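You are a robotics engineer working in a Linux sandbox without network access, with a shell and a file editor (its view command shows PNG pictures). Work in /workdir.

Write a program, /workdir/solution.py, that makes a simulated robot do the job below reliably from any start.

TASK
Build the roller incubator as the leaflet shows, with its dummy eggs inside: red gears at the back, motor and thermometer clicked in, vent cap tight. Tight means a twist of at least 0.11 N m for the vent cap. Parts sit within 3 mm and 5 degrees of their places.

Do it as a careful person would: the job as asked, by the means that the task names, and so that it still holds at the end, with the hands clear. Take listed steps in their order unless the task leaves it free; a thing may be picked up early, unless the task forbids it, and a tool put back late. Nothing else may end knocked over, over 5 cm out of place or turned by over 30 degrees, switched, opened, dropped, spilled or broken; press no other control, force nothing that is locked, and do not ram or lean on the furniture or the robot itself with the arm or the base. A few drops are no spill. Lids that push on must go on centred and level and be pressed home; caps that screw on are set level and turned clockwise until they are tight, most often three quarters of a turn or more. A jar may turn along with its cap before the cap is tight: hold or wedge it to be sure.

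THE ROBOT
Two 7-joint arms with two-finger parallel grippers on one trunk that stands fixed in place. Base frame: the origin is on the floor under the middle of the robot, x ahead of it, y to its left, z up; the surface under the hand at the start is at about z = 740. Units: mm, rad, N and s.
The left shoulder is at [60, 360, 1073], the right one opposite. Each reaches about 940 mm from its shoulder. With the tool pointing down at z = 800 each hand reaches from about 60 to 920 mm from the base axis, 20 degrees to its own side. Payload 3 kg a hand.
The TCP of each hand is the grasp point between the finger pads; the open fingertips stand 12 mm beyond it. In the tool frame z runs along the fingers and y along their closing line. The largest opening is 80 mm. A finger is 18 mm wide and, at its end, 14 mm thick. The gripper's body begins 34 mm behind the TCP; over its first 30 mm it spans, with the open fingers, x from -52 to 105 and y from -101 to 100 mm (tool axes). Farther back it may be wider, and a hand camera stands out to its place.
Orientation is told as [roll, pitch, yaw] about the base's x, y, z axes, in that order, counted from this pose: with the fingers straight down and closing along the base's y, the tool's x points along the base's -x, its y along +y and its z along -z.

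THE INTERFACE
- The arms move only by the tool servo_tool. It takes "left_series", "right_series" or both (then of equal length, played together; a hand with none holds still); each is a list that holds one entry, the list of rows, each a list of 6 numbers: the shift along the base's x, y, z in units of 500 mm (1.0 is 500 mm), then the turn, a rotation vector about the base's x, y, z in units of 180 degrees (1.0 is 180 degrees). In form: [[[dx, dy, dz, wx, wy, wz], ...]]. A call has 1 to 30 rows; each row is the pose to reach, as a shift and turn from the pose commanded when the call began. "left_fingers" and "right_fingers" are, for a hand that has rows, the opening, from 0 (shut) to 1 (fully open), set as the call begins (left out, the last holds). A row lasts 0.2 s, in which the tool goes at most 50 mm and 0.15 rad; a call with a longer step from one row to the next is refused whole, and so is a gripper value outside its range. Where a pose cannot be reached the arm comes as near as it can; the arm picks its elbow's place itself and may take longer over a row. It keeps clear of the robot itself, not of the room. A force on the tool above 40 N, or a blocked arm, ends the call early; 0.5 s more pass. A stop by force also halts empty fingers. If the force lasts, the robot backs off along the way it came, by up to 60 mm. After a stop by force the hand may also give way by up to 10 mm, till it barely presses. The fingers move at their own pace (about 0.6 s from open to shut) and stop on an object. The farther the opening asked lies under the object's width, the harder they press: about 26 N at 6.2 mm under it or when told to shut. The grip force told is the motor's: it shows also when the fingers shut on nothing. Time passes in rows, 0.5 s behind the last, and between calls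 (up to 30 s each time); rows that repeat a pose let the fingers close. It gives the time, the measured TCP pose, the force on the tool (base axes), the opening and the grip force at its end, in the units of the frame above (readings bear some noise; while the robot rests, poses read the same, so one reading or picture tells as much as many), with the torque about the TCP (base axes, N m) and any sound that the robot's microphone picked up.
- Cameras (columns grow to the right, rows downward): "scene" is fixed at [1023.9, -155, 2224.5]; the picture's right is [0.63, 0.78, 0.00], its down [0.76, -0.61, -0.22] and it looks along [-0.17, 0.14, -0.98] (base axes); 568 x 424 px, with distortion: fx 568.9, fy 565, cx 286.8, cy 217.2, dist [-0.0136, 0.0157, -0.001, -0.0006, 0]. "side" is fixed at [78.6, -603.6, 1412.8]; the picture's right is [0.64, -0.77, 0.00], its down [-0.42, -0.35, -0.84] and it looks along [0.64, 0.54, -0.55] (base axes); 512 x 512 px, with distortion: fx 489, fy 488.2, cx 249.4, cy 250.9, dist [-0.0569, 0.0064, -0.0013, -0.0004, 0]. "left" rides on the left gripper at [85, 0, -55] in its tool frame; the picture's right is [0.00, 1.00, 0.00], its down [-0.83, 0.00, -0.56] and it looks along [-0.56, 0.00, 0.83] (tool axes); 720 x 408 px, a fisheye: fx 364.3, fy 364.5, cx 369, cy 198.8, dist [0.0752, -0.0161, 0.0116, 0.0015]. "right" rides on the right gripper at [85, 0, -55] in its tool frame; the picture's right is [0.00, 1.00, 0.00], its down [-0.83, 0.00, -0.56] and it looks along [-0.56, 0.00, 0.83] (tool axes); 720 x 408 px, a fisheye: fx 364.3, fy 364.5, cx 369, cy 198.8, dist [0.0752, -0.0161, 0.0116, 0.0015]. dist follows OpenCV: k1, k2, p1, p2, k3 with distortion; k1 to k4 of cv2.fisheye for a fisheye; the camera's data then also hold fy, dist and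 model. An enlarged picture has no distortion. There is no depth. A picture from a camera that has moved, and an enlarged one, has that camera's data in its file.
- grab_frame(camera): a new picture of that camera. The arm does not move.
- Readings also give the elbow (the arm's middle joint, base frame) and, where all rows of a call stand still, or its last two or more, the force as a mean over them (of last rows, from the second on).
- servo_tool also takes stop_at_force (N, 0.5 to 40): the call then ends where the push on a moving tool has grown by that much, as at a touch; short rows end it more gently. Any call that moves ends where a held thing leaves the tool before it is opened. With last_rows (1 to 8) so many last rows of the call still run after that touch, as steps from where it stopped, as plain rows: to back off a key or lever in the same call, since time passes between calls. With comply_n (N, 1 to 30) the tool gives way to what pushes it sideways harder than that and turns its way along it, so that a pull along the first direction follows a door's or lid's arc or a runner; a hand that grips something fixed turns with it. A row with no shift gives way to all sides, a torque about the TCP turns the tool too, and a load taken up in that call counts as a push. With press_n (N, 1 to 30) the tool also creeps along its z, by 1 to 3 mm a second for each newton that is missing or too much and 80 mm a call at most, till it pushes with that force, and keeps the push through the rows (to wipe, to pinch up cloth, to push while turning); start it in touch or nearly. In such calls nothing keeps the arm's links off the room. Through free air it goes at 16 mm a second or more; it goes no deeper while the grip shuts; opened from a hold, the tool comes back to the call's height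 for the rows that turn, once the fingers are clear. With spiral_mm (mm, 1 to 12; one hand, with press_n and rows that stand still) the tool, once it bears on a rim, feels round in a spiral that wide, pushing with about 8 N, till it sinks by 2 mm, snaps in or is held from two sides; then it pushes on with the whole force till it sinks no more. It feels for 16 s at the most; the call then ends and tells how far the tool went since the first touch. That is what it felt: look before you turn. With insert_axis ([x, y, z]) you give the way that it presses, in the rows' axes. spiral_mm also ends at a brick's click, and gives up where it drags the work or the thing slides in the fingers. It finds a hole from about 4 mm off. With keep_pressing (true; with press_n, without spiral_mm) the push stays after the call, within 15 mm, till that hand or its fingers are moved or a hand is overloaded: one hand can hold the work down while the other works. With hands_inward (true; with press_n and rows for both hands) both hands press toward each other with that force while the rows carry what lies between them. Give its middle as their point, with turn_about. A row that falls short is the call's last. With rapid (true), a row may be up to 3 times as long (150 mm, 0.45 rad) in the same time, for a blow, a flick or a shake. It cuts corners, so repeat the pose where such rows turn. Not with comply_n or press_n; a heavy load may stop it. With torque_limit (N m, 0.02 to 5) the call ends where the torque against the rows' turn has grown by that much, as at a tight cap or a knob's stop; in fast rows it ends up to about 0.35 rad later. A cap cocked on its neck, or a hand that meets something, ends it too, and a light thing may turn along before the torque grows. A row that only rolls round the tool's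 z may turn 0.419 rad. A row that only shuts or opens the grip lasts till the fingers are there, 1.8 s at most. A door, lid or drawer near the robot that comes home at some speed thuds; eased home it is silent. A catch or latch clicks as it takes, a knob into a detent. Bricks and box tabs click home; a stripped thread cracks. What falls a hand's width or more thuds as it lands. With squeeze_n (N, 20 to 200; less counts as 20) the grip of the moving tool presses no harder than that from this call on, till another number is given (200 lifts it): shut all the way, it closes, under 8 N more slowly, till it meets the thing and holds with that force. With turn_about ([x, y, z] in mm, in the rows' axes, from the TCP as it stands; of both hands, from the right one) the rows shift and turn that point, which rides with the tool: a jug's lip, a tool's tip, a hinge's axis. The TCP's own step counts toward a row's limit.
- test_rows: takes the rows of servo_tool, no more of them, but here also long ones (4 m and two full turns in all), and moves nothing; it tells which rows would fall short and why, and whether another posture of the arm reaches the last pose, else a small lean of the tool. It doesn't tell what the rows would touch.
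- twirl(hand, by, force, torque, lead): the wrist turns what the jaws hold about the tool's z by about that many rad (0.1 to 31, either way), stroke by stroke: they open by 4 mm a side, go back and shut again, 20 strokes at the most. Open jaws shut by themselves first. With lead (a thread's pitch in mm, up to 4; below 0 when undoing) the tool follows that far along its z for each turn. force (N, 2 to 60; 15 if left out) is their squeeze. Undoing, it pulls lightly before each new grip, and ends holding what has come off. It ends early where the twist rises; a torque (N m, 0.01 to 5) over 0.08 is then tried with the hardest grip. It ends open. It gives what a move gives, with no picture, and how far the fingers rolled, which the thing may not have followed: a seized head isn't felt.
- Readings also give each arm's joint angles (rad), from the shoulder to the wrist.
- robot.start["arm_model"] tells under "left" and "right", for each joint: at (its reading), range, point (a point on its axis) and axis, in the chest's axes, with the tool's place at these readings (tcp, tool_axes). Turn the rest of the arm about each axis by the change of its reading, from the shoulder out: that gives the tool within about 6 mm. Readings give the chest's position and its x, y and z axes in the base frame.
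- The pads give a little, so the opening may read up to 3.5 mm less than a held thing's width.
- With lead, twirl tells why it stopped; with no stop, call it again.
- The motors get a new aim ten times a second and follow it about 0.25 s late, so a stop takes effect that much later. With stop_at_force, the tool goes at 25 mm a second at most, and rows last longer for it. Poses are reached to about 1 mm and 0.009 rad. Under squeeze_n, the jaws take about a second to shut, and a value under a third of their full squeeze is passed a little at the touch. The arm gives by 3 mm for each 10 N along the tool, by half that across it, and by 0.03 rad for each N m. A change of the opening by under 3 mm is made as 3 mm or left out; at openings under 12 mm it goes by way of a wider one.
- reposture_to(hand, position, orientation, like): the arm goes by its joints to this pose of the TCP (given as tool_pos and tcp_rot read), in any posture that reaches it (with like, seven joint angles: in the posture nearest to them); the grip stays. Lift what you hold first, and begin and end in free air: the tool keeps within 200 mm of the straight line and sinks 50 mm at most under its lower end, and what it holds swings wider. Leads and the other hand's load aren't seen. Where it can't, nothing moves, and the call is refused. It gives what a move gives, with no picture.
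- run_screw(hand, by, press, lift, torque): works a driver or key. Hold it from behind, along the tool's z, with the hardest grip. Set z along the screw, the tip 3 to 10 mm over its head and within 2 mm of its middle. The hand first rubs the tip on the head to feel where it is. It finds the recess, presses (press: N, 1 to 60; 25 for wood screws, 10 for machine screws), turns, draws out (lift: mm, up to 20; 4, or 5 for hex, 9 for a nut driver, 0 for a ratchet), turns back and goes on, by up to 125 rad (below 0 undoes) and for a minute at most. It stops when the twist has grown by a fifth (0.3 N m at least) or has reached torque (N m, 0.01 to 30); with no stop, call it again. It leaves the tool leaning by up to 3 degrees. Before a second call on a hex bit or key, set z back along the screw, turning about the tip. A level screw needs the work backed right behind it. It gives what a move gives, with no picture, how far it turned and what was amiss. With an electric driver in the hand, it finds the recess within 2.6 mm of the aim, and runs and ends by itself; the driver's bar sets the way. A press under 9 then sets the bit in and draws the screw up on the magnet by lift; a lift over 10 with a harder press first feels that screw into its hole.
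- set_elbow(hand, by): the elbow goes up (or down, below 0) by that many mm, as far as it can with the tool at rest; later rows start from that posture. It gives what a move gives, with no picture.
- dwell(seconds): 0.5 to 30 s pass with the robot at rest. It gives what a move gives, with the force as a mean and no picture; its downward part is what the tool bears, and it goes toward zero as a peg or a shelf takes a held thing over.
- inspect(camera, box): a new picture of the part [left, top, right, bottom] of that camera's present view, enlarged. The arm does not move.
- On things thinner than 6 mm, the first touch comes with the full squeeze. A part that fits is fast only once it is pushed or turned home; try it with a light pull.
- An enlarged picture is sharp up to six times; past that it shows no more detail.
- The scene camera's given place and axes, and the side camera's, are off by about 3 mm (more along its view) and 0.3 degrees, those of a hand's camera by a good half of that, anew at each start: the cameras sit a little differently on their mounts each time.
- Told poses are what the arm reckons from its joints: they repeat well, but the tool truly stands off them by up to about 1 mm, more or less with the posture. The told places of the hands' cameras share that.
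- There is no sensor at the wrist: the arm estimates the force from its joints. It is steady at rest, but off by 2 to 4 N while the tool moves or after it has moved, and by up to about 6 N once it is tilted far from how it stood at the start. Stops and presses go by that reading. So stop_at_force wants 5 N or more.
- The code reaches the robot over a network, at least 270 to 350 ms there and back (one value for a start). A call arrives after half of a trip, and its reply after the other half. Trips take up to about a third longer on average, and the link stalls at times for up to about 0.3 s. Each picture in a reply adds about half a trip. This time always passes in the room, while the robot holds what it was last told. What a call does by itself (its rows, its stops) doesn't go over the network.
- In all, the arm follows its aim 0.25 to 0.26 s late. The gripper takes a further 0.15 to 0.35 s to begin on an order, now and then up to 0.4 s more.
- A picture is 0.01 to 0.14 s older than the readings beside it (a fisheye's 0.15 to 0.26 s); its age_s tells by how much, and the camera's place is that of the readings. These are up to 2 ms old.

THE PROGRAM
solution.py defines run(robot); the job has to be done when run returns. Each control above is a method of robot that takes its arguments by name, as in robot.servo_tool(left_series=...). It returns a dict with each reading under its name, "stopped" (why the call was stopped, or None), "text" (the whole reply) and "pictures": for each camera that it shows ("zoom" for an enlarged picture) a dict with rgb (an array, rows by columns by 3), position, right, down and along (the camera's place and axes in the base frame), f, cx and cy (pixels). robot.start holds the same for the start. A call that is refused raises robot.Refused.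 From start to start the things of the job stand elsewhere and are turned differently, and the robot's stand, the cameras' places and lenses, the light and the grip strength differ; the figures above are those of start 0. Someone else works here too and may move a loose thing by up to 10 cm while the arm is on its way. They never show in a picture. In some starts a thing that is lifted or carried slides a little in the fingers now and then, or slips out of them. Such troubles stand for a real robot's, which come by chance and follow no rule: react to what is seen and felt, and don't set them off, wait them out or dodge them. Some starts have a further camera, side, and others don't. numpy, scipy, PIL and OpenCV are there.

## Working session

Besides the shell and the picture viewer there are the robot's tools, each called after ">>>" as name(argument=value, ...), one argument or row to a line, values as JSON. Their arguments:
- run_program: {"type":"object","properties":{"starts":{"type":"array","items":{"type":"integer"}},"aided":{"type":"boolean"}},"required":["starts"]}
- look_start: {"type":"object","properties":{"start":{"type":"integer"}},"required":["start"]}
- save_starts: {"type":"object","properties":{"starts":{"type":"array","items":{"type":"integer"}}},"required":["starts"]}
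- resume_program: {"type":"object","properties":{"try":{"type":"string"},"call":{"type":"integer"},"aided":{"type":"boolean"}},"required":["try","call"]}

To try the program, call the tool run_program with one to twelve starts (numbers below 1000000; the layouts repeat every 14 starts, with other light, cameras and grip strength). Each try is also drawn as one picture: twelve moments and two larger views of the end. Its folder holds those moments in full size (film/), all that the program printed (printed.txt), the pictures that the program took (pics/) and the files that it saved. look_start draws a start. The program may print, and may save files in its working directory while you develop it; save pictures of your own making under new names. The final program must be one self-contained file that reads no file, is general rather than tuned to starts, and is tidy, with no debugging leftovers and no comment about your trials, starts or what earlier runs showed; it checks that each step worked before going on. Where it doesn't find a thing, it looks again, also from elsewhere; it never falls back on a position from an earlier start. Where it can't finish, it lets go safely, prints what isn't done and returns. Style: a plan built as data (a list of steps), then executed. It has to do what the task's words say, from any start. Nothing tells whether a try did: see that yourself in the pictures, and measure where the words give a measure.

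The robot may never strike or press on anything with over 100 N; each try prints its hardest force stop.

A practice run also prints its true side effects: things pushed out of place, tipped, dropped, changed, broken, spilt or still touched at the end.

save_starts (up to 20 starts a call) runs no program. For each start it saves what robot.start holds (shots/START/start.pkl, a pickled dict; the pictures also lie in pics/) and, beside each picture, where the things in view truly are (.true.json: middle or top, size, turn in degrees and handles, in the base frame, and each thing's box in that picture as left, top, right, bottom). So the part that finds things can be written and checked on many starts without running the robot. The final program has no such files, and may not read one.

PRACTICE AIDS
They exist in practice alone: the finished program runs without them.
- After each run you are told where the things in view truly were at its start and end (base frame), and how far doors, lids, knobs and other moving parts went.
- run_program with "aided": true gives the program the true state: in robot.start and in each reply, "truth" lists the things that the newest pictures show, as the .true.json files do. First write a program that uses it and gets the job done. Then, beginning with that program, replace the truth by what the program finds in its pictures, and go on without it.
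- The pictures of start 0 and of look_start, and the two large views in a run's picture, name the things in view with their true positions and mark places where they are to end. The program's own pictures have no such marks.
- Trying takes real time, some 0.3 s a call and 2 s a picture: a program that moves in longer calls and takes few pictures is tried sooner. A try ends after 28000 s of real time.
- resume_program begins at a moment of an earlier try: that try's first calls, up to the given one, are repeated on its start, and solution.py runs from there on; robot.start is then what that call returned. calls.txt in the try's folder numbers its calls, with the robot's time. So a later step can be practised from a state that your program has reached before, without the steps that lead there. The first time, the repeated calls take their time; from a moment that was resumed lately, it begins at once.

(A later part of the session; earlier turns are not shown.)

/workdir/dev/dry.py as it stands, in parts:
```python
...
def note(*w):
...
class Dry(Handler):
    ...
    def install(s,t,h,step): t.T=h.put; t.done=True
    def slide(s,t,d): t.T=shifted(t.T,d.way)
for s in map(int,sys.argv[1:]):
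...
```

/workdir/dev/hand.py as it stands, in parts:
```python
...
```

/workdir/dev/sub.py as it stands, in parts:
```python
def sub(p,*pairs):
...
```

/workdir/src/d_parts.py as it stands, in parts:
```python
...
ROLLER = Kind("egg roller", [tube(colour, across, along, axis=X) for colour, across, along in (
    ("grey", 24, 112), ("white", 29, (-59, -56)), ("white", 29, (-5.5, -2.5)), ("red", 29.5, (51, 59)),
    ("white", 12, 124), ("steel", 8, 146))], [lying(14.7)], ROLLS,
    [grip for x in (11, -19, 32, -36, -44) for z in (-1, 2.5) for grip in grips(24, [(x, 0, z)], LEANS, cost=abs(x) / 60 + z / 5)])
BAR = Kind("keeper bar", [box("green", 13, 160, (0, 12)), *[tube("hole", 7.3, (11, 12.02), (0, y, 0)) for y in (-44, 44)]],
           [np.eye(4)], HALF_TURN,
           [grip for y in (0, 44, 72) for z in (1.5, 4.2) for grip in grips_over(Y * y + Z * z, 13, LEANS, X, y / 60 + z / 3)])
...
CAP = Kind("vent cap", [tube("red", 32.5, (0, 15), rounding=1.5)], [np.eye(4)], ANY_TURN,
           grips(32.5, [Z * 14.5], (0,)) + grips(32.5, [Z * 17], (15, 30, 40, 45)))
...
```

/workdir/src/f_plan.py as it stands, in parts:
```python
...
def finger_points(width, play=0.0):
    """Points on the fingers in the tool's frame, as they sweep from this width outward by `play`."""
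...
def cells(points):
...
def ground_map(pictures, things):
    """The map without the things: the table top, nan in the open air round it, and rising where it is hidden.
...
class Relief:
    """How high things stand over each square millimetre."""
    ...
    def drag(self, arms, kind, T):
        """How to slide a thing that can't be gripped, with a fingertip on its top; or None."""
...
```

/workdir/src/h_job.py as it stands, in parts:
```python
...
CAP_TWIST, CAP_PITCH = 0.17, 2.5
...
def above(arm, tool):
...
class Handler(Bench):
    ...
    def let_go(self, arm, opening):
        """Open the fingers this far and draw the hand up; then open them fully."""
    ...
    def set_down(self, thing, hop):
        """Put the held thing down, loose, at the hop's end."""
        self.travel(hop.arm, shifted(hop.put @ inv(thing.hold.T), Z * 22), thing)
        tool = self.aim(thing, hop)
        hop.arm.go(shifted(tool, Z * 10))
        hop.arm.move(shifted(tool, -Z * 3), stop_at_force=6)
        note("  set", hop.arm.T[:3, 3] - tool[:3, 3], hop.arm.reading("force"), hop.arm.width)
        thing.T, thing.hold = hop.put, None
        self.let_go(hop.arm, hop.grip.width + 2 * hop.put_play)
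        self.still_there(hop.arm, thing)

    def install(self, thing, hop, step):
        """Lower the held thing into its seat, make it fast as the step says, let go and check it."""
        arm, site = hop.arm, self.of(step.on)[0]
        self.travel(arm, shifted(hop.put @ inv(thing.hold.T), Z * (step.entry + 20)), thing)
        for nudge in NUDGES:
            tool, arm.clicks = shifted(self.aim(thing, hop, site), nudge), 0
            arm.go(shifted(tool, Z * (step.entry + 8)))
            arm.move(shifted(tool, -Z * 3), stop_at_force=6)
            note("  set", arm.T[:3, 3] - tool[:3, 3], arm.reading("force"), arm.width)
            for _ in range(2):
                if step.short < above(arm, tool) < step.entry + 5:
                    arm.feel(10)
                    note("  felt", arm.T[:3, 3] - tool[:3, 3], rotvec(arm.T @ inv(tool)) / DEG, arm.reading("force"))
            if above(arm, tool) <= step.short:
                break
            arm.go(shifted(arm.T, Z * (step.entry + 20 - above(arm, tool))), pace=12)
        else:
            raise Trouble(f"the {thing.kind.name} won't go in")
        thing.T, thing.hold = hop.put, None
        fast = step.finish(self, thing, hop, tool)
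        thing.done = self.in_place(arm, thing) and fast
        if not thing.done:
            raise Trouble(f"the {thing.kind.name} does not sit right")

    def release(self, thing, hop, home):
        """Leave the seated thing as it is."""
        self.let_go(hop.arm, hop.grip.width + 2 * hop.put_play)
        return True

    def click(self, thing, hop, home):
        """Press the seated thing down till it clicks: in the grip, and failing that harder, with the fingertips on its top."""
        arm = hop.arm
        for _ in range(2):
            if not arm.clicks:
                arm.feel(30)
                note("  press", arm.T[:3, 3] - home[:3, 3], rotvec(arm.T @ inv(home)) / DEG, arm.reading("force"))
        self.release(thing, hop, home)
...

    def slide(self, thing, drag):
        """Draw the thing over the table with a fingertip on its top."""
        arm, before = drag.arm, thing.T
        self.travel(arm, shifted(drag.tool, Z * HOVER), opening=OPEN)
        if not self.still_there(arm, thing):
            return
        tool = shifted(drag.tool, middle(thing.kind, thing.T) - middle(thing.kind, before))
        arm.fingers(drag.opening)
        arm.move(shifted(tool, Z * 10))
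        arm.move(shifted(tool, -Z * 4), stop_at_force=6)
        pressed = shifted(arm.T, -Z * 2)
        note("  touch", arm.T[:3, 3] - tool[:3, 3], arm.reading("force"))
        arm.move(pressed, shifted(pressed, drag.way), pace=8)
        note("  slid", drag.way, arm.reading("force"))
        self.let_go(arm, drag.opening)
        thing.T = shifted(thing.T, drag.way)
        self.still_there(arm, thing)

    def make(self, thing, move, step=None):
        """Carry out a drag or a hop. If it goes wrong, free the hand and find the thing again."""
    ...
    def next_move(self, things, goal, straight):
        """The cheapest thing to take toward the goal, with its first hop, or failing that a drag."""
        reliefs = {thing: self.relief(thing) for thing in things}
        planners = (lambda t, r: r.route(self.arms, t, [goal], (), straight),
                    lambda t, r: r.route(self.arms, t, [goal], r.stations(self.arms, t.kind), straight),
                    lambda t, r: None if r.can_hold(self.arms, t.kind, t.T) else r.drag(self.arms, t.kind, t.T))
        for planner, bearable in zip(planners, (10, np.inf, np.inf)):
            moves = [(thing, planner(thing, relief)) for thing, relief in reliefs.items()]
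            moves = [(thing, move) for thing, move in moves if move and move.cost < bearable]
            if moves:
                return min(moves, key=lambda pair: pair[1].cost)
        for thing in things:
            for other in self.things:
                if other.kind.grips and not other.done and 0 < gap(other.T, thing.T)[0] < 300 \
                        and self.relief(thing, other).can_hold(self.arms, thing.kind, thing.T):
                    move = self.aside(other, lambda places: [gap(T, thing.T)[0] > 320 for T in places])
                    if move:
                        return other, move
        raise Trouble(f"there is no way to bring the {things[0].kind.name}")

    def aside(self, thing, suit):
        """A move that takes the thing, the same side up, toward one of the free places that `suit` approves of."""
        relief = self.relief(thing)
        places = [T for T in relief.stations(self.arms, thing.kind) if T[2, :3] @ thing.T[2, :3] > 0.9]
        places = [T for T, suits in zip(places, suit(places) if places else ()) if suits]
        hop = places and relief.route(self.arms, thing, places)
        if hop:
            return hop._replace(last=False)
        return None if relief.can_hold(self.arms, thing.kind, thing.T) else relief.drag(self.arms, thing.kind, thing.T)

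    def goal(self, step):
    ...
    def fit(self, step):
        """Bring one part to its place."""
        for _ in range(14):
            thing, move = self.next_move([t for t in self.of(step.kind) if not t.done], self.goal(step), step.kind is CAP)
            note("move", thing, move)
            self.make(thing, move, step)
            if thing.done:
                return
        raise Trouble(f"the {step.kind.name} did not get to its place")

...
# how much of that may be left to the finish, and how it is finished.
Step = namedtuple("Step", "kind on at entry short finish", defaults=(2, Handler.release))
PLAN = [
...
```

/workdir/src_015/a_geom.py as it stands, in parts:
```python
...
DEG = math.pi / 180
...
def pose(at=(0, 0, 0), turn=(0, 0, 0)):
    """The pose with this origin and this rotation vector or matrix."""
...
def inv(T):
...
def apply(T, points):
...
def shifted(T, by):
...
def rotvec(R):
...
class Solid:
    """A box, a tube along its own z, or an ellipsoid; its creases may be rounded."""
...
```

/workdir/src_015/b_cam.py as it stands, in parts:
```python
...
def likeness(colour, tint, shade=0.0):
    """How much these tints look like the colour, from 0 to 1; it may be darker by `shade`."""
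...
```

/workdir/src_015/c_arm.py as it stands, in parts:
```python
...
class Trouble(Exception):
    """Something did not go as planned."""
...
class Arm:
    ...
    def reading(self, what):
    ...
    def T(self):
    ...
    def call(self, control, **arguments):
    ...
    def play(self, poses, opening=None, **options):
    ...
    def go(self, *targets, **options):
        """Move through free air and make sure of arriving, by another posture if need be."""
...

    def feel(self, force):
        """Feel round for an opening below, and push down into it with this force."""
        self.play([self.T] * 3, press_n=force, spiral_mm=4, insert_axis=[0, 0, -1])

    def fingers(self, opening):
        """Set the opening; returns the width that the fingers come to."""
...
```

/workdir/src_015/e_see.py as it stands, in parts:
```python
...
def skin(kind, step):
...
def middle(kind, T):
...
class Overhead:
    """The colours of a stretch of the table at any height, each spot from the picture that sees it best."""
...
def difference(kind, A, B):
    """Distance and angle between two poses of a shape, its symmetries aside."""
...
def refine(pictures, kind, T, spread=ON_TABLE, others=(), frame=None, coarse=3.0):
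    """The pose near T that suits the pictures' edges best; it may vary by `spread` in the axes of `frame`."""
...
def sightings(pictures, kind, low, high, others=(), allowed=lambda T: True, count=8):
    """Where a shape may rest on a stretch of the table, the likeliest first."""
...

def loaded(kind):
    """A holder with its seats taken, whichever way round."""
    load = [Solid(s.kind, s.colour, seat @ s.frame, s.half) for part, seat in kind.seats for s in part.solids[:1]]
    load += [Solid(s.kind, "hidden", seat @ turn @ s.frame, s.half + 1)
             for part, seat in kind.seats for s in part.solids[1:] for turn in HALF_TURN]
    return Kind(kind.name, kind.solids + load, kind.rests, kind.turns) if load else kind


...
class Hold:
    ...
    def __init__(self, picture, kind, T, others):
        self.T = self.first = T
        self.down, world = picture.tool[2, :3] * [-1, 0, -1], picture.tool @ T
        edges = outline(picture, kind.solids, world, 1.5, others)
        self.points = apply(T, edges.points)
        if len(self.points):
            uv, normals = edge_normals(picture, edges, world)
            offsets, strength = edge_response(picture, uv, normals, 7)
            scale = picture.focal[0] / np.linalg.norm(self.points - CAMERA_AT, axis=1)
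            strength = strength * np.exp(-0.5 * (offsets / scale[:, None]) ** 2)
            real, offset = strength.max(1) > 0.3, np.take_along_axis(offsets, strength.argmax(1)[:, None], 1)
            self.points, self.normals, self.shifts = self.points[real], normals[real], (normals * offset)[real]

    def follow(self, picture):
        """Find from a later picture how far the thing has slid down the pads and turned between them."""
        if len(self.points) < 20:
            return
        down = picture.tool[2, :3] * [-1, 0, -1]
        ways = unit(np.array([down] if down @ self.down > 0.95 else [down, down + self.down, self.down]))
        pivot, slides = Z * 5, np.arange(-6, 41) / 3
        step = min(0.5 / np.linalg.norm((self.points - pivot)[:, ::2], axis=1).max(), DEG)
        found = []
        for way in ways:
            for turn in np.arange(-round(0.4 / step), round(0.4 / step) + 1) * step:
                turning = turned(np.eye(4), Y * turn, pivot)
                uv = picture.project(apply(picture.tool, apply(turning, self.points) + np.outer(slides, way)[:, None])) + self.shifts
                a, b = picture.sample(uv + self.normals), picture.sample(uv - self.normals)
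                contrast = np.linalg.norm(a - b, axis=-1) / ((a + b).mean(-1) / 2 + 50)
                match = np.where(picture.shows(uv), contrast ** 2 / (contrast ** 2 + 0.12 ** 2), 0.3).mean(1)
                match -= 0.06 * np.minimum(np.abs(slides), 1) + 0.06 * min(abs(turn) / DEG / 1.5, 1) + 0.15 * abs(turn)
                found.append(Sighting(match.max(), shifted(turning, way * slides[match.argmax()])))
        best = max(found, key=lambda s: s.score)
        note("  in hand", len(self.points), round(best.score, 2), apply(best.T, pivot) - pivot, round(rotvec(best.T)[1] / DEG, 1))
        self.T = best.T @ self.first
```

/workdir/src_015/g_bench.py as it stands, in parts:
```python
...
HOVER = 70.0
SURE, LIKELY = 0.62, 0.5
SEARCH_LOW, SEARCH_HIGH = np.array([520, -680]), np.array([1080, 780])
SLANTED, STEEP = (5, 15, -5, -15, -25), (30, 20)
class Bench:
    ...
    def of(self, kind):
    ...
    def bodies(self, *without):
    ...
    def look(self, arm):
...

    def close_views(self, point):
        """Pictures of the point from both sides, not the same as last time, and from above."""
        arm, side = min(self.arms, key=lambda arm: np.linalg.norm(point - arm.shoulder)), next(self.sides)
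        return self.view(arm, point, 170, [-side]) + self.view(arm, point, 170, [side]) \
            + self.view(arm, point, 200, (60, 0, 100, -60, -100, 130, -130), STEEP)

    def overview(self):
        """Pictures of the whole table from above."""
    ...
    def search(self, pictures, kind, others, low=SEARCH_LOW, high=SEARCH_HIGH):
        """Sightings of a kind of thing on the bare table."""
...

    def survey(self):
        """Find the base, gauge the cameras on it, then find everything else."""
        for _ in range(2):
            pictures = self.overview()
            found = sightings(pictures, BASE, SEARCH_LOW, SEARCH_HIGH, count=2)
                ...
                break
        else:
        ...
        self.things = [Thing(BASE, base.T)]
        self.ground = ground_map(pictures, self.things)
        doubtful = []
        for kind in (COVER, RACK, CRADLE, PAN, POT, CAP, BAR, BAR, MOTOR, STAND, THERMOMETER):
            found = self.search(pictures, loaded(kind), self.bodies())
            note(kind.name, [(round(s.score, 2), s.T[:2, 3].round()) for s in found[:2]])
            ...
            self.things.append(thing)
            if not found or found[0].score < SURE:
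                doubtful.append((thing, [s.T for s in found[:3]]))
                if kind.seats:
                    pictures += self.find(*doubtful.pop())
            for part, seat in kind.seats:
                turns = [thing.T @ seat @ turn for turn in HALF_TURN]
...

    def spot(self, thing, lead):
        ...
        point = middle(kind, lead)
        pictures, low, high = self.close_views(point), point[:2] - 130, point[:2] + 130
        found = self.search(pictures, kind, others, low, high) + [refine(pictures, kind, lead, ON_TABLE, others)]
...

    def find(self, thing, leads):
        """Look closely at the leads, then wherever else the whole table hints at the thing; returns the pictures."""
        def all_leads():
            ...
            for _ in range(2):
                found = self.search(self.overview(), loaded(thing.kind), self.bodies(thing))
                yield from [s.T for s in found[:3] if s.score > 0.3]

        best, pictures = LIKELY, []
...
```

```bash
cd /workdir; export OMP_NUM_THREADS=1 OPENBLAS_NUM_THREADS=1; cat > /tmp/e1.py <<'E'
exec(open('/workdir/dev/sub.py').read())
sub('src/c_arm.py',('''    def feel(self, force):
        """Feel round for an opening below, and push down into it with this force."""
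        self.play([self.T] * 3, press_n=force, spiral_mm=4, insert_axis=[0, 0, -1])''','''    def feel(self, force, spiral):
        """Feel round for an opening below, in a spiral this wide, and push down into it with this force."""
        self.play([self.T] * 3, press_n=force, spiral_mm=spiral, insert_axis=[0, 0, -1])'''))
sub('src/e_see.py',('''        self.T = self.first = T
''','''        self.T = self.first = T
        self.tips = 0.25 if kind in (ROLLER, BAR) else 0.0
'''),
('np.arange(-6, 41) / 3','np.arange(-2, 41) / 3'),
('''np.arange(-round(0.4 / step), round(0.4 / step) + 1) * step''','''np.arange(-round(self.tips / step), round(self.tips / step) + 1) * step'''),
('has slid down the pads and turned between them.','has slid down the pads and, if it is long, tipped between them.'),
('''def loaded(kind):''','''def odd_spots(pictures, low, high, others):
    """Points of the table at which something shows that none of the others accounts for, the plainest first."""
    view = Overhead(pictures, low, high, [([Solid(s.kind, "hidden", s.frame, s.half) for s in solids], T) for solids, T in others])
    tint = view.tint(6)
    odd = cv2.GaussianBlur(np.nan_to_num((1 - likeness("table", tint)) * (1 - tint[..., 3])), (0, 0), 4)
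    peaks = (odd > 0.12) & (odd == cv2.dilate(odd, np.ones((25, 25))))
    return view.floor[peaks][np.argsort(-odd[peaks])]


def loaded(kind):'''))
sub('src/g_bench.py',
('SURE, LIKELY = 0.62, 0.5','PLAIN, SURE, LIKELY = 0.7, 0.62, 0.5'),
('''    def close_views(self, point):
        """Pictures of the point from both sides, not the same as last time, and from above."""
        arm, side = min(self.arms, key=lambda arm: np.linalg.norm(point - arm.shoulder)), next(self.sides)
        return self.view(arm, point, 170, [-side]) + self.view(arm, point, 170, [side]) \\
            + self.view(arm, point, 200, (60, 0, 100, -60, -100, 130, -130), STEEP)
''','''    def close_views(self, kind, T):
        """Pictures of a thing's place from both sides, not the same as last time, and from above."""
        point, far = middle(kind, T), 140 + 1.3 * np.linalg.norm(kind.solids[0].half[:2])
        arm, side = min(self.arms, key=lambda arm: np.linalg.norm(point - arm.shoulder)), next(self.sides)
        return self.view(arm, point, far, [-side]) + self.view(arm, point, far, [side]) \\
            + self.view(arm, point, far + 30, (60, 0, 100, -60, -100, 130, -130), STEEP)
'''),
('''    def survey(self):''','''    def leads(self, pictures, thing):
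        """Poses worth a closer look for the thing: good sightings, then spots that nothing explains, then poor sightings."""
        kind, others, bare = loaded(thing.kind), self.bodies(thing), Relief(self.ground, [])
        found = self.search(pictures, kind, others)[:3]
        odd = [pose(spot) @ kind.rests[0] for spot in odd_spots(pictures, SEARCH_LOW, SEARCH_HIGH, others)
               if bare.above(spot, 45) > -5 and bare.room[cells(spot)] > 15]
        note("leads", [(round(s.score, 2), s.T[:2, 3].round()) for s in found], [T[:2, 3] for T in odd])
        return [s.T for s in found if s.score > PLAIN] + odd[:3] + [s.T for s in found if 0.3 < s.score <= PLAIN]

    def survey(self):'''),
('''            if not found or found[0].score < SURE:
                doubtful.append((thing, [s.T for s in found[:3]]))
                if kind.seats:
                    pictures += self.find(*doubtful.pop())
''','''            if not found or found[0].score < PLAIN:
                if kind.seats:
                    pictures += self.find(thing, [s.T for s in found[:3]])
                else:
                    doubtful.append(thing)
'''),
('''        self.ground = ground_map(pictures, self.things)
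        for thing, leads in doubtful:
            self.find(thing, leads)
''','''        for thing in doubtful:
            self.find(thing, self.leads(pictures, thing))
        self.ground = ground_map(pictures, self.things)
'''),
('''        pictures, low, high = self.close_views(point), point[:2] - 130''','''        pictures, low, high = self.close_views(kind, lead), point[:2] - 130'''),
('''                found = self.search(self.overview(), loaded(thing.kind), self.bodies(thing))
                yield from [s.T for s in found[:3] if s.score > 0.3]
''','''                yield from self.leads(self.overview(), thing)
'''))
s=open('src/h_job.py').read()
a=s.index('        thing.T, thing.hold = hop.put, None\n        fast ='); b=s.index('    def slide(')
s=s[:a]+'''        thing.T, thing.hold = hop.put, None
        thing.done = step.finish(self, thing, hop, tool)
        if not thing.done:
            raise Trouble(f"the {thing.kind.name} does not sit right")

    def leave(self, thing, hop, home):
        """Let go of the seated thing; it has to be seen at its place."""
        self.let_go(hop.arm, hop.grip.width + 2 * hop.put_play)
        return self.in_place(hop.arm, thing)

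    def click(self, thing, hop, home):
        """Press the seated thing down till it is heard to click: in the grip, then harder, with the fingertips on its top."""
        arm = hop.arm
        for spiral in (1.5, 4):
            if not arm.clicks:
                arm.feel(30, spiral)
                note("  press", arm.T[:3, 3] - home[:3, 3], rotvec(arm.T @ inv(home)) / DEG, arm.reading("force"))
        self.let_go(arm, hop.grip.width + 2 * hop.put_play)
        if arm.clicks:
            return True
        tips, top = apply(home, finger_points(0)), apply(thing.T, Z * skin(thing.kind, 5)[:, 2].max())
        tool = shifted(home, top - tips[tips[:, 2] < tips[:, 2].min() + 1].mean(0))
        arm.fingers(0)
        arm.go(shifted(tool, Z * 25))
        arm.move(shifted(tool, -Z * 14), stop_at_force=33)
        note("  push", arm.T[:3, 3] - tool[:3, 3], arm.reading("force"))
        down = above(arm, tool) < 1
        self.let_go(arm, 0)
        return arm.clicks > 0 or down and self.in_place(arm, thing)

    def screw(self, thing, hop, home):
        """Turn the seated cap till it is tight. If it binds before it has run down its thread, it is cocked: undo it."""
        arm, rolled, bound = hop.arm, 0.0, False
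        arm.feel(8, 3)
        note("  felt", arm.T[:3, 3] - home[:3, 3], arm.reading("force"))
        for _ in range(4):
            reply = arm.call("twirl", hand=arm.name, by=12, force=20, torque=CAP_TWIST, lead=CAP_PITCH)
            rolled, bound = rolled + abs(reply["fingers rolled"]), "torque" in (reply["stopped"] or "")
            note("  twirl", arm.T[:3, 3] - home[:3, 3], arm.reading("torque"), reply["fingers rolled"])
            if reply["stopped"]:
                break
        tight = bound and rolled > 3 * math.pi
        if not tight:
            arm.call("twirl", hand=arm.name, by=-min(rolled + 6, 30), force=20, lead=-CAP_PITCH)
        self.let_go(arm, hop.grip.width + 2 * hop.put_play)
        return tight

    def in_place(self, arm, thing):
        """Whether the pictures show the thing at its place: one from where the hand stands, or else close ones."""
        for views in (lambda: [self.look(arm)], lambda: self.close_views(thing.kind, thing.T)):
            pictures = views()
            spread = (1, 1, 0.1, 0.005, 0.005, 0.02) if len(pictures) == 1 else (1.5, 1.5, 1, 0.02, 0.02, 0.02)
            seen = refine(pictures, thing.kind, thing.T, spread, self.bodies(thing), coarse=1.5)
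            far, turn = difference(thing.kind, seen.T, thing.T)
            note("  left", round(seen.score, 2), seen.T[:3, 3] - thing.T[:3, 3], rotvec(seen.T @ inv(thing.T)) / DEG)
            note("  truth", thing)
            if seen.score > (SURE if len(pictures) == 1 else LIKELY) and far < 2.5 and turn < 4 * DEG:
                thing.T = seen.T
                return True
        return False

'''+s[b:]
open('src/h_job.py','w').write(s)
sub('src/h_job.py',('arm.feel(10)','arm.feel(10, 4)'),('defaults=(2, Handler.release)','defaults=(2, Handler.leave)'),
('''        raise Trouble(f"there is no way to bring the {things[0].kind.name}")
''','''        return None
'''),
('or failing that a drag."""','or failing that a drag; or None."""'),
('''        for _ in range(14):
            thing, move = self.next_move([t for t in self.of(step.kind) if not t.done], self.goal(step), step.kind is CAP)
            note("move", thing, move)
            self.make(thing, move, step)
            if thing.done:
                return
''','''        things, doubts = [thing for thing in self.of(step.kind) if not thing.done], 2
        for _ in range(14):
            found = self.next_move(things, self.goal(step), step.kind is CAP)
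            if found:
                note("move", *found)
                self.make(*found, step)
            elif doubts:
                doubts -= 1
                for thing in things:
                    self.find(thing, [thing.T])
            else:
                raise Trouble(f"there is no way to bring the {step.kind.name}")
            if any(thing.done for thing in things):
                return
'''))
E
python3 /tmp/e1.py; dev/mk.sh; sed -i 's/    def slide(s,t,d)/    def find(s,*a): pass\n    def slide(s,t,d)/' dev/dry.py; python3 dev/dry.py 13
```

```text
13: | pot r20 | pan l10 | mot r-30>60 | rol r10 | rol r0 | rol r10 | rol r0 [10] via | rol r-20 | bar l-30 [9]z19 | bar l-20 [10] viaz16 | bar l-30z16 | egg l20 | egg r-20 | egg r5 | cov l20 via | cov l10 | the l-55>32 [11] via | the l-53>40 | cap l0 9s
```

>>> run_program(
  starts=[0,1,6,15],
  aided=true,
)

```text
start 0: the program ran to its end; ended at 934 s after 389 calls; force stops 0; side effects: none; picture: runs/016_start0/film.png
truly, at the start (base frame, mm): water pan middle [612.0, 380.0, 750.0], turned -91.0 degrees; wick pot middle [613.0, -357.0, 763.0], turned 40.0 degrees; egg roller middle [825.0, -163.0, 764.0], turned -85.0 degrees; egg roller middle [828.0, -207.0, 764.0], turned -85.0 degrees; egg roller middle [832.0, -252.0, 764.0], turned -85.0 degrees; egg roller middle [835.0, -294.0, 764.0], turned -85.0 degrees; keeper bar middle [618.0, 40.0, 746.0], turned -81.0 degrees; keeper bar middle [621.0, -165.0, 746.0], turned -98.0 degrees; dummy egg middle [692.0, -206.0, 765.0], turned -87.0 degrees; dummy egg middle [695.0, -266.0, 765.0], turned -87.0 degrees; dummy egg middle [699.0, -326.0, 765.0], turned -87.0 degrees; incubator cover middle [859.0, 351.0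, 797.0], turned -86.0 degrees; turning motor middle [884.0, -411.0, 757.0], turned -173.0 degrees; vent cap middle [654.0, 238.0, 747.0], turned -164.0 degrees; stem thermometer middle [711.0, 378.0, 762.0], turned 144.0 degrees; thermometer stand middle [685.0, 358.0, 756.0], turned -99.0 degrees
truly, at the end (base frame, mm): water pan middle [755.0, 72.0, 790.0], turned -90.0 degrees; wick pot middle [719.0, -47.0, 803.0], turned 37.0 degrees; egg roller middle [764.0, 93.0, 818.0], turned -90.0 degrees; egg roller middle [764.0, 4.0, 818.0], turned -90.0 degrees; egg roller middle [764.0, 138.0, 818.0], turned 90.0 degrees; egg roller middle [764.0, 50.0, 818.0], turned -90.0 degrees; keeper bar middle [695.0, 70.0, 831.0], turned 90.0 degrees; keeper bar middle [831.0, 70.0, 831.0], turned -90.0 degrees; dummy egg middle [733.0, 27.0, 839.0], turned -91.0 degrees; dummy egg middle [734.0, 115.0, 839.0], turned 89.0 degrees; dummy egg middle [790.0, 71.0, 840.0], turned 87.0 degrees; incubator cover middle [763.0, 45.0, 837.0], turned -90.0 degrees; turning motor middle [808.0, -47.0, 804.0], turned -90.0 degrees; vent cap middle [762.0, 137.0, 878.0], turned -143.0 degrees; stem thermometer middle [763.0, -47.0, 871.0], turned -111.0 degrees; thermometer stand middle [685.0, 358.0, 756.0], turned -99.0 degrees

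ALL DONE 389 934 944

start 1: the program ran to its end; ended at 957 s after 406 calls; force stops 0; side effects: none; picture: runs/016_start1/film.png
truly, at the start (base frame, mm): water pan middle [613.0, 425.0, 750.0], turned -90.0 degrees; wick pot middle [695.0, -488.0, 763.0], turned 97.0 degrees; egg roller middle [832.0, -149.0, 764.0], turned -75.0 degrees; egg roller middle [843.0, -191.0, 764.0], turned -75.0 degrees; egg roller middle [855.0, -235.0, 764.0], turned -75.0 degrees; egg roller middle [866.0, -276.0, 764.0], turned -75.0 degrees; keeper bar middle [856.0, 306.0, 746.0], turned 1.0 degrees; keeper bar middle [623.0, -65.0, 746.0], turned -86.0 degrees; dummy egg middle [692.0, -153.0, 765.0], turned -88.0 degrees; dummy egg middle [694.0, -213.0, 765.0], turned -88.0 degrees; dummy egg middle [695.0, -273.0, 765.0], turned -88.0 degrees; incubator cover middle [790.0, 451.0, 797.0], turned -180.0 degrees; turning motor middle [722.0, -378.0, 757.0], turned 163.0 degrees; vent cap middle [910.0, 153.0, 747.0], turned -115.0 degrees; stem thermometer middle [585.0, 203.0, 756.0], turned -151.0 degrees; thermometer stand middle [643.0, 249.0, 756.0], turned -106.0 degrees
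truly, at the end (base frame, mm): water pan middle [755.0, 71.0, 790.0], turned -90.0 degrees; wick pot middle [719.0, -47.0, 803.0], turned 109.0 degrees; egg roller middle [764.0, 92.0, 818.0], turned -90.0 degrees; egg roller middle [764.0, 4.0, 818.0], turned -90.0 degrees; egg roller middle [762.0, 138.0, 818.0], turned 90.0 degrees; egg roller middle [764.0, 50.0, 818.0], turned -90.0 degrees; keeper bar middle [831.0, 71.0, 831.0], turned -90.0 degrees; keeper bar middle [696.0, 71.0, 831.0], turned -90.0 degrees; dummy egg middle [734.0, 27.0, 839.0], turned -91.0 degrees; dummy egg middle [733.0, 115.0, 839.0], turned -90.0 degrees; dummy egg middle [788.0, 71.0, 840.0], turned 89.0 degrees; incubator cover middle [763.0, 45.0, 837.0], turned -90.0 degrees; turning motor middle [808.0, -47.0, 804.0], turned -90.0 degrees; vent cap middle [762.0, 137.0, 878.0], turned -78.0 degrees; stem thermometer middle [763.0, -47.0, 871.0], turned 52.0 degrees; thermometer stand middle [643.0, 249.0, 756.0], turned -106.0 degrees

ALL DONE 406 957 962

start 6: the program ran to its end; ended at 994 s after 404 calls; force stops 0; side effects: none; picture: runs/016_start6/film.png
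truly, at the start (base frame, mm): water pan middle [629.0, 450.0, 750.0], turned -11.0 degrees; wick pot middle [680.0, -405.0, 763.0], turned -42.0 degrees; egg roller middle [837.0, -185.0, 764.0], turned -94.0 degrees; egg roller middle [834.0, -228.0, 764.0], turned -94.0 degrees; egg roller middle [831.0, -274.0, 764.0], turned -94.0 degrees; egg roller middle [828.0, -316.0, 764.0], turned -94.0 degrees; keeper bar middle [893.0, 177.0, 746.0], turned -59.0 degrees; keeper bar middle [620.0, -231.0, 746.0], turned 75.0 degrees; dummy egg middle [698.0, -205.0, 765.0], turned -92.0 degrees; dummy egg middle [696.0, -265.0, 765.0], turned -92.0 degrees; dummy egg middle [693.0, -325.0, 765.0], turned -92.0 degrees; incubator cover middle [933.0, 382.0, 797.0], turned -177.0 degrees; turning motor middle [771.0, -426.0, 757.0], turned 151.0 degrees; vent cap middle [678.0, 214.0, 747.0], turned 169.0 degrees; stem thermometer middle [722.0, 339.0, 760.0], turned -152.0 degrees; thermometer stand middle [683.0, 322.0, 756.0], turned -90.0 degrees
truly, at the end (base frame, mm): water pan middle [756.0, 72.0, 790.0], turned -90.0 degrees; wick pot middle [719.0, -47.0, 803.0], turned -44.0 degrees; egg roller middle [764.0, 50.0, 818.0], turned -90.0 degrees; egg roller middle [764.0, 4.0, 818.0], turned -90.0 degrees; egg roller middle [764.0, 138.0, 818.0], turned 90.0 degrees; egg roller middle [764.0, 93.0, 818.0], turned -90.0 degrees; keeper bar middle [695.0, 70.0, 831.0], turned -90.0 degrees; keeper bar middle [830.0, 71.0, 831.0], turned 90.0 degrees; dummy egg middle [733.0, 115.0, 839.0], turned -91.0 degrees; dummy egg middle [733.0, 27.0, 839.0], turned -90.0 degrees; dummy egg middle [787.0, 71.0, 840.0], turned 88.0 degrees; incubator cover middle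 [763.0, 46.0, 837.0], turned -90.0 degrees; turning motor middle [808.0, -47.0, 804.0], turned -91.0 degrees; vent cap middle [764.0, 138.0, 878.0], turned -167.0 degrees; stem thermometer middle [763.0, -46.0, 871.0], turned 81.0 degrees; thermometer stand middle [683.0, 322.0, 756.0], turned -90.0 degrees

ALL DONE 404 993 1035

start 15: the program ran to its end; ended at 1101 s after 450 calls; force stops 0; side effects: none; picture: runs/016_start15/film.png
truly, at the start (base frame, mm): water pan middle [613.0, 425.0, 750.0], turned -90.0 degrees; wick pot middle [695.0, -488.0, 763.0], turned 97.0 degrees; egg roller middle [832.0, -149.0, 764.0], turned -75.0 degrees; egg roller middle [843.0, -191.0, 764.0], turned -75.0 degrees; egg roller middle [855.0, -235.0, 764.0], turned -75.0 degrees; egg roller middle [866.0, -276.0, 764.0], turned -75.0 degrees; keeper bar middle [856.0, 306.0, 746.0], turned 1.0 degrees; keeper bar middle [623.0, -65.0, 746.0], turned -86.0 degrees; dummy egg middle [692.0, -153.0, 765.0], turned -88.0 degrees; dummy egg middle [694.0, -213.0, 765.0], turned -88.0 degrees; dummy egg middle [695.0, -273.0, 765.0], turned -88.0 degrees; incubator cover middle [790.0, 451.0, 797.0], turned -180.0 degrees; turning motor middle [722.0, -378.0, 757.0], turned 163.0 degrees; vent cap middle [910.0, 153.0, 747.0], turned -115.0 degrees; stem thermometer middle [585.0, 203.0, 756.0], turned -151.0 degrees; egg cradle middle [694.0, -213.0, 745.0], turned -88.0 degrees
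truly, at the end (base frame, mm): water pan middle [754.0, 72.0, 790.0], turned -90.0 degrees; wick pot middle [718.0, -47.0, 803.0], turned 110.0 degrees; egg roller middle [764.0, 93.0, 818.0], turned -90.0 degrees; egg roller middle [764.0, 4.0, 818.0], turned -90.0 degrees; egg roller middle [764.0, 138.0, 818.0], turned 90.0 degrees; egg roller middle [764.0, 50.0, 818.0], turned -90.0 degrees; keeper bar middle [696.0, 72.0, 831.0], turned -90.0 degrees; keeper bar middle [831.0, 71.0, 831.0], turned 90.0 degrees; dummy egg middle [734.0, 27.0, 839.0], turned -89.0 degrees; dummy egg middle [733.0, 115.0, 839.0], turned -90.0 degrees; dummy egg middle [789.0, 71.0, 840.0], turned 88.0 degrees; incubator cover middle [763.0, 45.0, 837.0], turned -90.0 degrees; turning motor middle [808.0, -47.0, 804.0], turned -90.0 degrees; vent cap middle [763.0, 137.0, 878.0], turned -66.0 degrees; stem thermometer middle [762.0, -47.0, 871.0], turned 50.0 degrees; thermometer stand middle [643.0, 249.0, 756.0], turned -106.0 degrees

ALL DONE 450 1101 1116
```

```bash
cd /workdir; for s in 0 1 6 15; do echo "--- $s"; grep -E "leads|find|flat|early|Looking|Trying|press|felt|twirl|push|DRAG|slid|touch|heard|stem thermometer \[" runs/016_start$s/log.txt | grep -v "went since\|stopped" | sed -E 's/array//g' | cut -c1-170; done; python3 dev/hand.py 016
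```

```text
--- 0
  23 stem thermometer [(0.69, ([705., 376.])), (0.69, ([695., 366.]))]
  23 leads [(0.69, ([705., 376.])), (0.69, ([695., 366.])), (0.59, ([683., 361.]))] [([712., 368.])]
  29   flat [(0.66, ([705., 375., 756.])), (0.65, ([694., 366., 756.]))] askew [(0.79, ([705., 374., 761.])), (0.76, ([695., 366., 761.]))]
  29 find stem thermometer 0.73 [699.4 370.2 761.1] [-0.8 -0.6 -0. ]
  29 early keeper bar DRAG0 r0 [-40.   0.]
  35   touch [-0.1  0.2 -0.1] [ 0.1 -1.9  0.1]
  36   slid [-40.   0.   0.] [-0.1 -0.7  2.3]
      #94 servo_tool: heard: snap
  94   press [ 0.5  0.2 -1. ] [0.5 0.1 0.2] [-1.5  2.   1.4]
 205   felt [ 0.6  1.7 -0.1] [ 0.2 -0.2  0.1] [ 0.5 -1.3 -1.3]
      #363 servo_tool: heard: snap
 363   press [-1.  -1.2 -0.7] [ 2.  -1.9 -0.1] [-3.4 -1.2  0.4]
 381   felt [-1.1 -1.5  6.4] [ 2.8  1.1 -1.4]
 382   twirl [-1.5 -1.3  2.9] [ 0.2 -0.1  0. ] 12.008
 383   twirl [-2.2 -1.3  0.3] [-0.   0.1 -0.1] 6.493
--- 1
  23 stem thermometer [(0.8, ([592., 202.])), (0.58, ([606., 197.]))]
  23 early keeper bar DRAG0 l-20 [-140.    0.]
  29   touch [0.6 0.  0.4] [-0.4  1.   1.2]
  30   slid [-140.    0.    0.] [0.6 0.1 4.7]
  41 find keeper bar 0.84 [658.1 313.7 746. ] [-0. -0.  1.]
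  41 early vent cap DRAG80 l30 [ 0. 40.]
  46   touch [ 0.4 -0.4  0.5] [-2.  -0.7  0.2]
  47   slid [ 0. 40.  0.] [-1.5 -0.4  4.8]
  52 early vent cap DRAG80 l-20 [-61.  35.]
  58   touch [ 1.3 -1.   0.5] [-0.2  1.9  1.6]
  59   slid [-60.6  35.    0. ] [2.1 0.  5. ]
      #117 servo_tool: heard: snap
 117   press [-0.5 -0.2 -0.1] [ 1.2 -0.3  0.2] [-0.1 -2.   1.8]
 209   felt [-2.1 -0.9  0.4] [-0.1 -0.1  0. ] [-2.5 -0.1  4.6]
      #361 servo_tool: heard: snap
 361   press [ 0.3 -0.6 -1.3] [ 1.6 -1.1  0.2] [-4.4 -3.3  0.5]
 398   felt [-2.2 -0.   7.2] [ 1.5 -0.4 -1.3]
 399   twirl [-3.9 -0.4  0.9] [ 0.1  0.  -0. ] 12.008
 400   twirl [-4.2 -0.6 -1.9] [0.1 0.1 0.1] 6.493
--- 6
  23 stem thermometer [(0.85, ([722., 339.])), (0.55, ([721., 339.]))]
  75   press [ 0.4 -0.   1.6] [ 0.1  0.1 -1.2] [ 2.2 -5.2  6.1]
      #76 servo_tool: heard: snap
  76   press [ 0.5 -0.1  0.5] [ 0.3  0.1 -1. ] [-1.8 -3.4  0.1]
  95   felt [ 0.6 -0.6  0.4] [-0.1 -1.   0.1] [ 0.2 -0.9 -0.4]
 360   press [0.9 0.2 5.7] [-0.1 -0.3 -0.3] [-2.4 -1.9  8.4]
      #361 servo_tool: heard: snap
 361   press [-0.8 -0.  -0.7] [ 0.4 -1.4 -0.4] [-2.2 -2.5  2.5]
 396   felt [1.2 0.5 6.9] [-1.2 -2.1  0.1]
 397   twirl [ 1.3 -0.3  1.9] [-0.  -0.1  0.1] 12.008
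 398   twirl [ 0.3 -1.2 -0.3] [-0.  -0.2  0.1] 6.493
--- 15
  23 stem thermometer [(0.8, ([592., 202.])), (0.56, ([606., 196.]))]
  23 early keeper bar DRAG0 l-40 [-140.    0.]
  29   touch [ 1.  -0.   0.4] [ 0.3 -0.9 -0.2]
  30   slid [-140.    0.    0.] [ 1.1 -1.8  4. ]
  35 early vent cap DRAG80 l30 [ 0. 40.]
  41   touch [-0.1 -0.4  0.5] [-0.5 -1.1  0.6]
  42   slid [ 0. 40.  0.] [-1.  -2.4  1.6]
  47 early vent cap DRAG80 l-20 [-61.  35.]
  53   touch [ 0.3 -0.6  0.6] [-0.1 -1.1  2.3]
  54   slid [-60.6  35.    0. ] [-0.3 -2.1 -1. ]
  65 find vent cap 0.85 [884.4 213.6 747.5] [-0. -0.  1.]
  65 early vent cap DRAG0 l30 [-68.  18.]
  71   touch [0.5 0.2 0.5] [0.  1.  0.1]
  72   slid [-67.6  18.1   0. ] [0.1 1.5 0. ]
  84 find vent cap 0.83 [847.1 224.6 747.5] [-0. -0.  1.]
      #137 servo_tool: heard: snap
 137   press [-0.2  0.1 -1. ] [ 1.4  0.  -0.1] [-5.6 -1.1  3.8]
 403   felt [-1.3 -2.4  9.1] [ 0.5  0.  -0.3] [-1.3  1.   3.2]
 404   press [-2.2 -3.7  6.8] [ 0.4 -0.1  0.5] [1.8 2.4 7.3]
      #405 servo_tool: heard: snap
 405   press [-2.6 -1.4 -2.1] [-0.2 -1.1 -0.2] [-2.7  0.5  4.9]
 442   felt [ 1.5 -0.4  6.8] [-0.6  0.5 -1.4]
 443   twirl [0.7 0.2 1.8] [-0.  -0.3  0. ] 12.008
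 444   twirl [ 0.2  0.1 -1.3] [ 0.1 -0.2  0. ] 6.493
016_start0 202 keeper bar l30>30 w13 | n 69 0.46 [0.2 0.  0.3] 0.0 | err [-0.8 -2.3  0.2] tilt 0
016_start0 338 stem thermometer l-1>-3 w32 | n 102 0.4 [0. 0. 0.] 0.0 | err [-0.3 -1.2  1.4] tilt 95
016_start1 340 stem thermometer r17>17 w32 | n 93 0.63 [0. 0. 0.] 0.0 | err [-0.2 -0.1  0. ] tilt 93
016_start15 115 water pan l10>10 w43 | n 432 0.58 [0.1 0.  0.7] 0.0 | err [-2.7  0.7  0.9] tilt 0
016_start15 381 stem thermometer r17>17 w32 | n 95 0.58 [0. 0. 0.] 0.0 | err [ 0.  -0.3  0. ] tilt 93
016_start15 400 stem thermometer r-43>50 w32 | n 87 0.38 [0. 0. 0.] 0.0 | err [1.  0.5 0.3] tilt 3
016_start6 53 water pan l0>0 w6 | n 349 0.52 [0.  0.  4.3] 0.0 | err [0.2 0.9 0.5] tilt 0
016_start6 129 egg roller r10>10 w24 | n 108 0.34 [0. 0. 0.] 2.9 | err [ 0.6 -0.3  0.7] tilt 92
```

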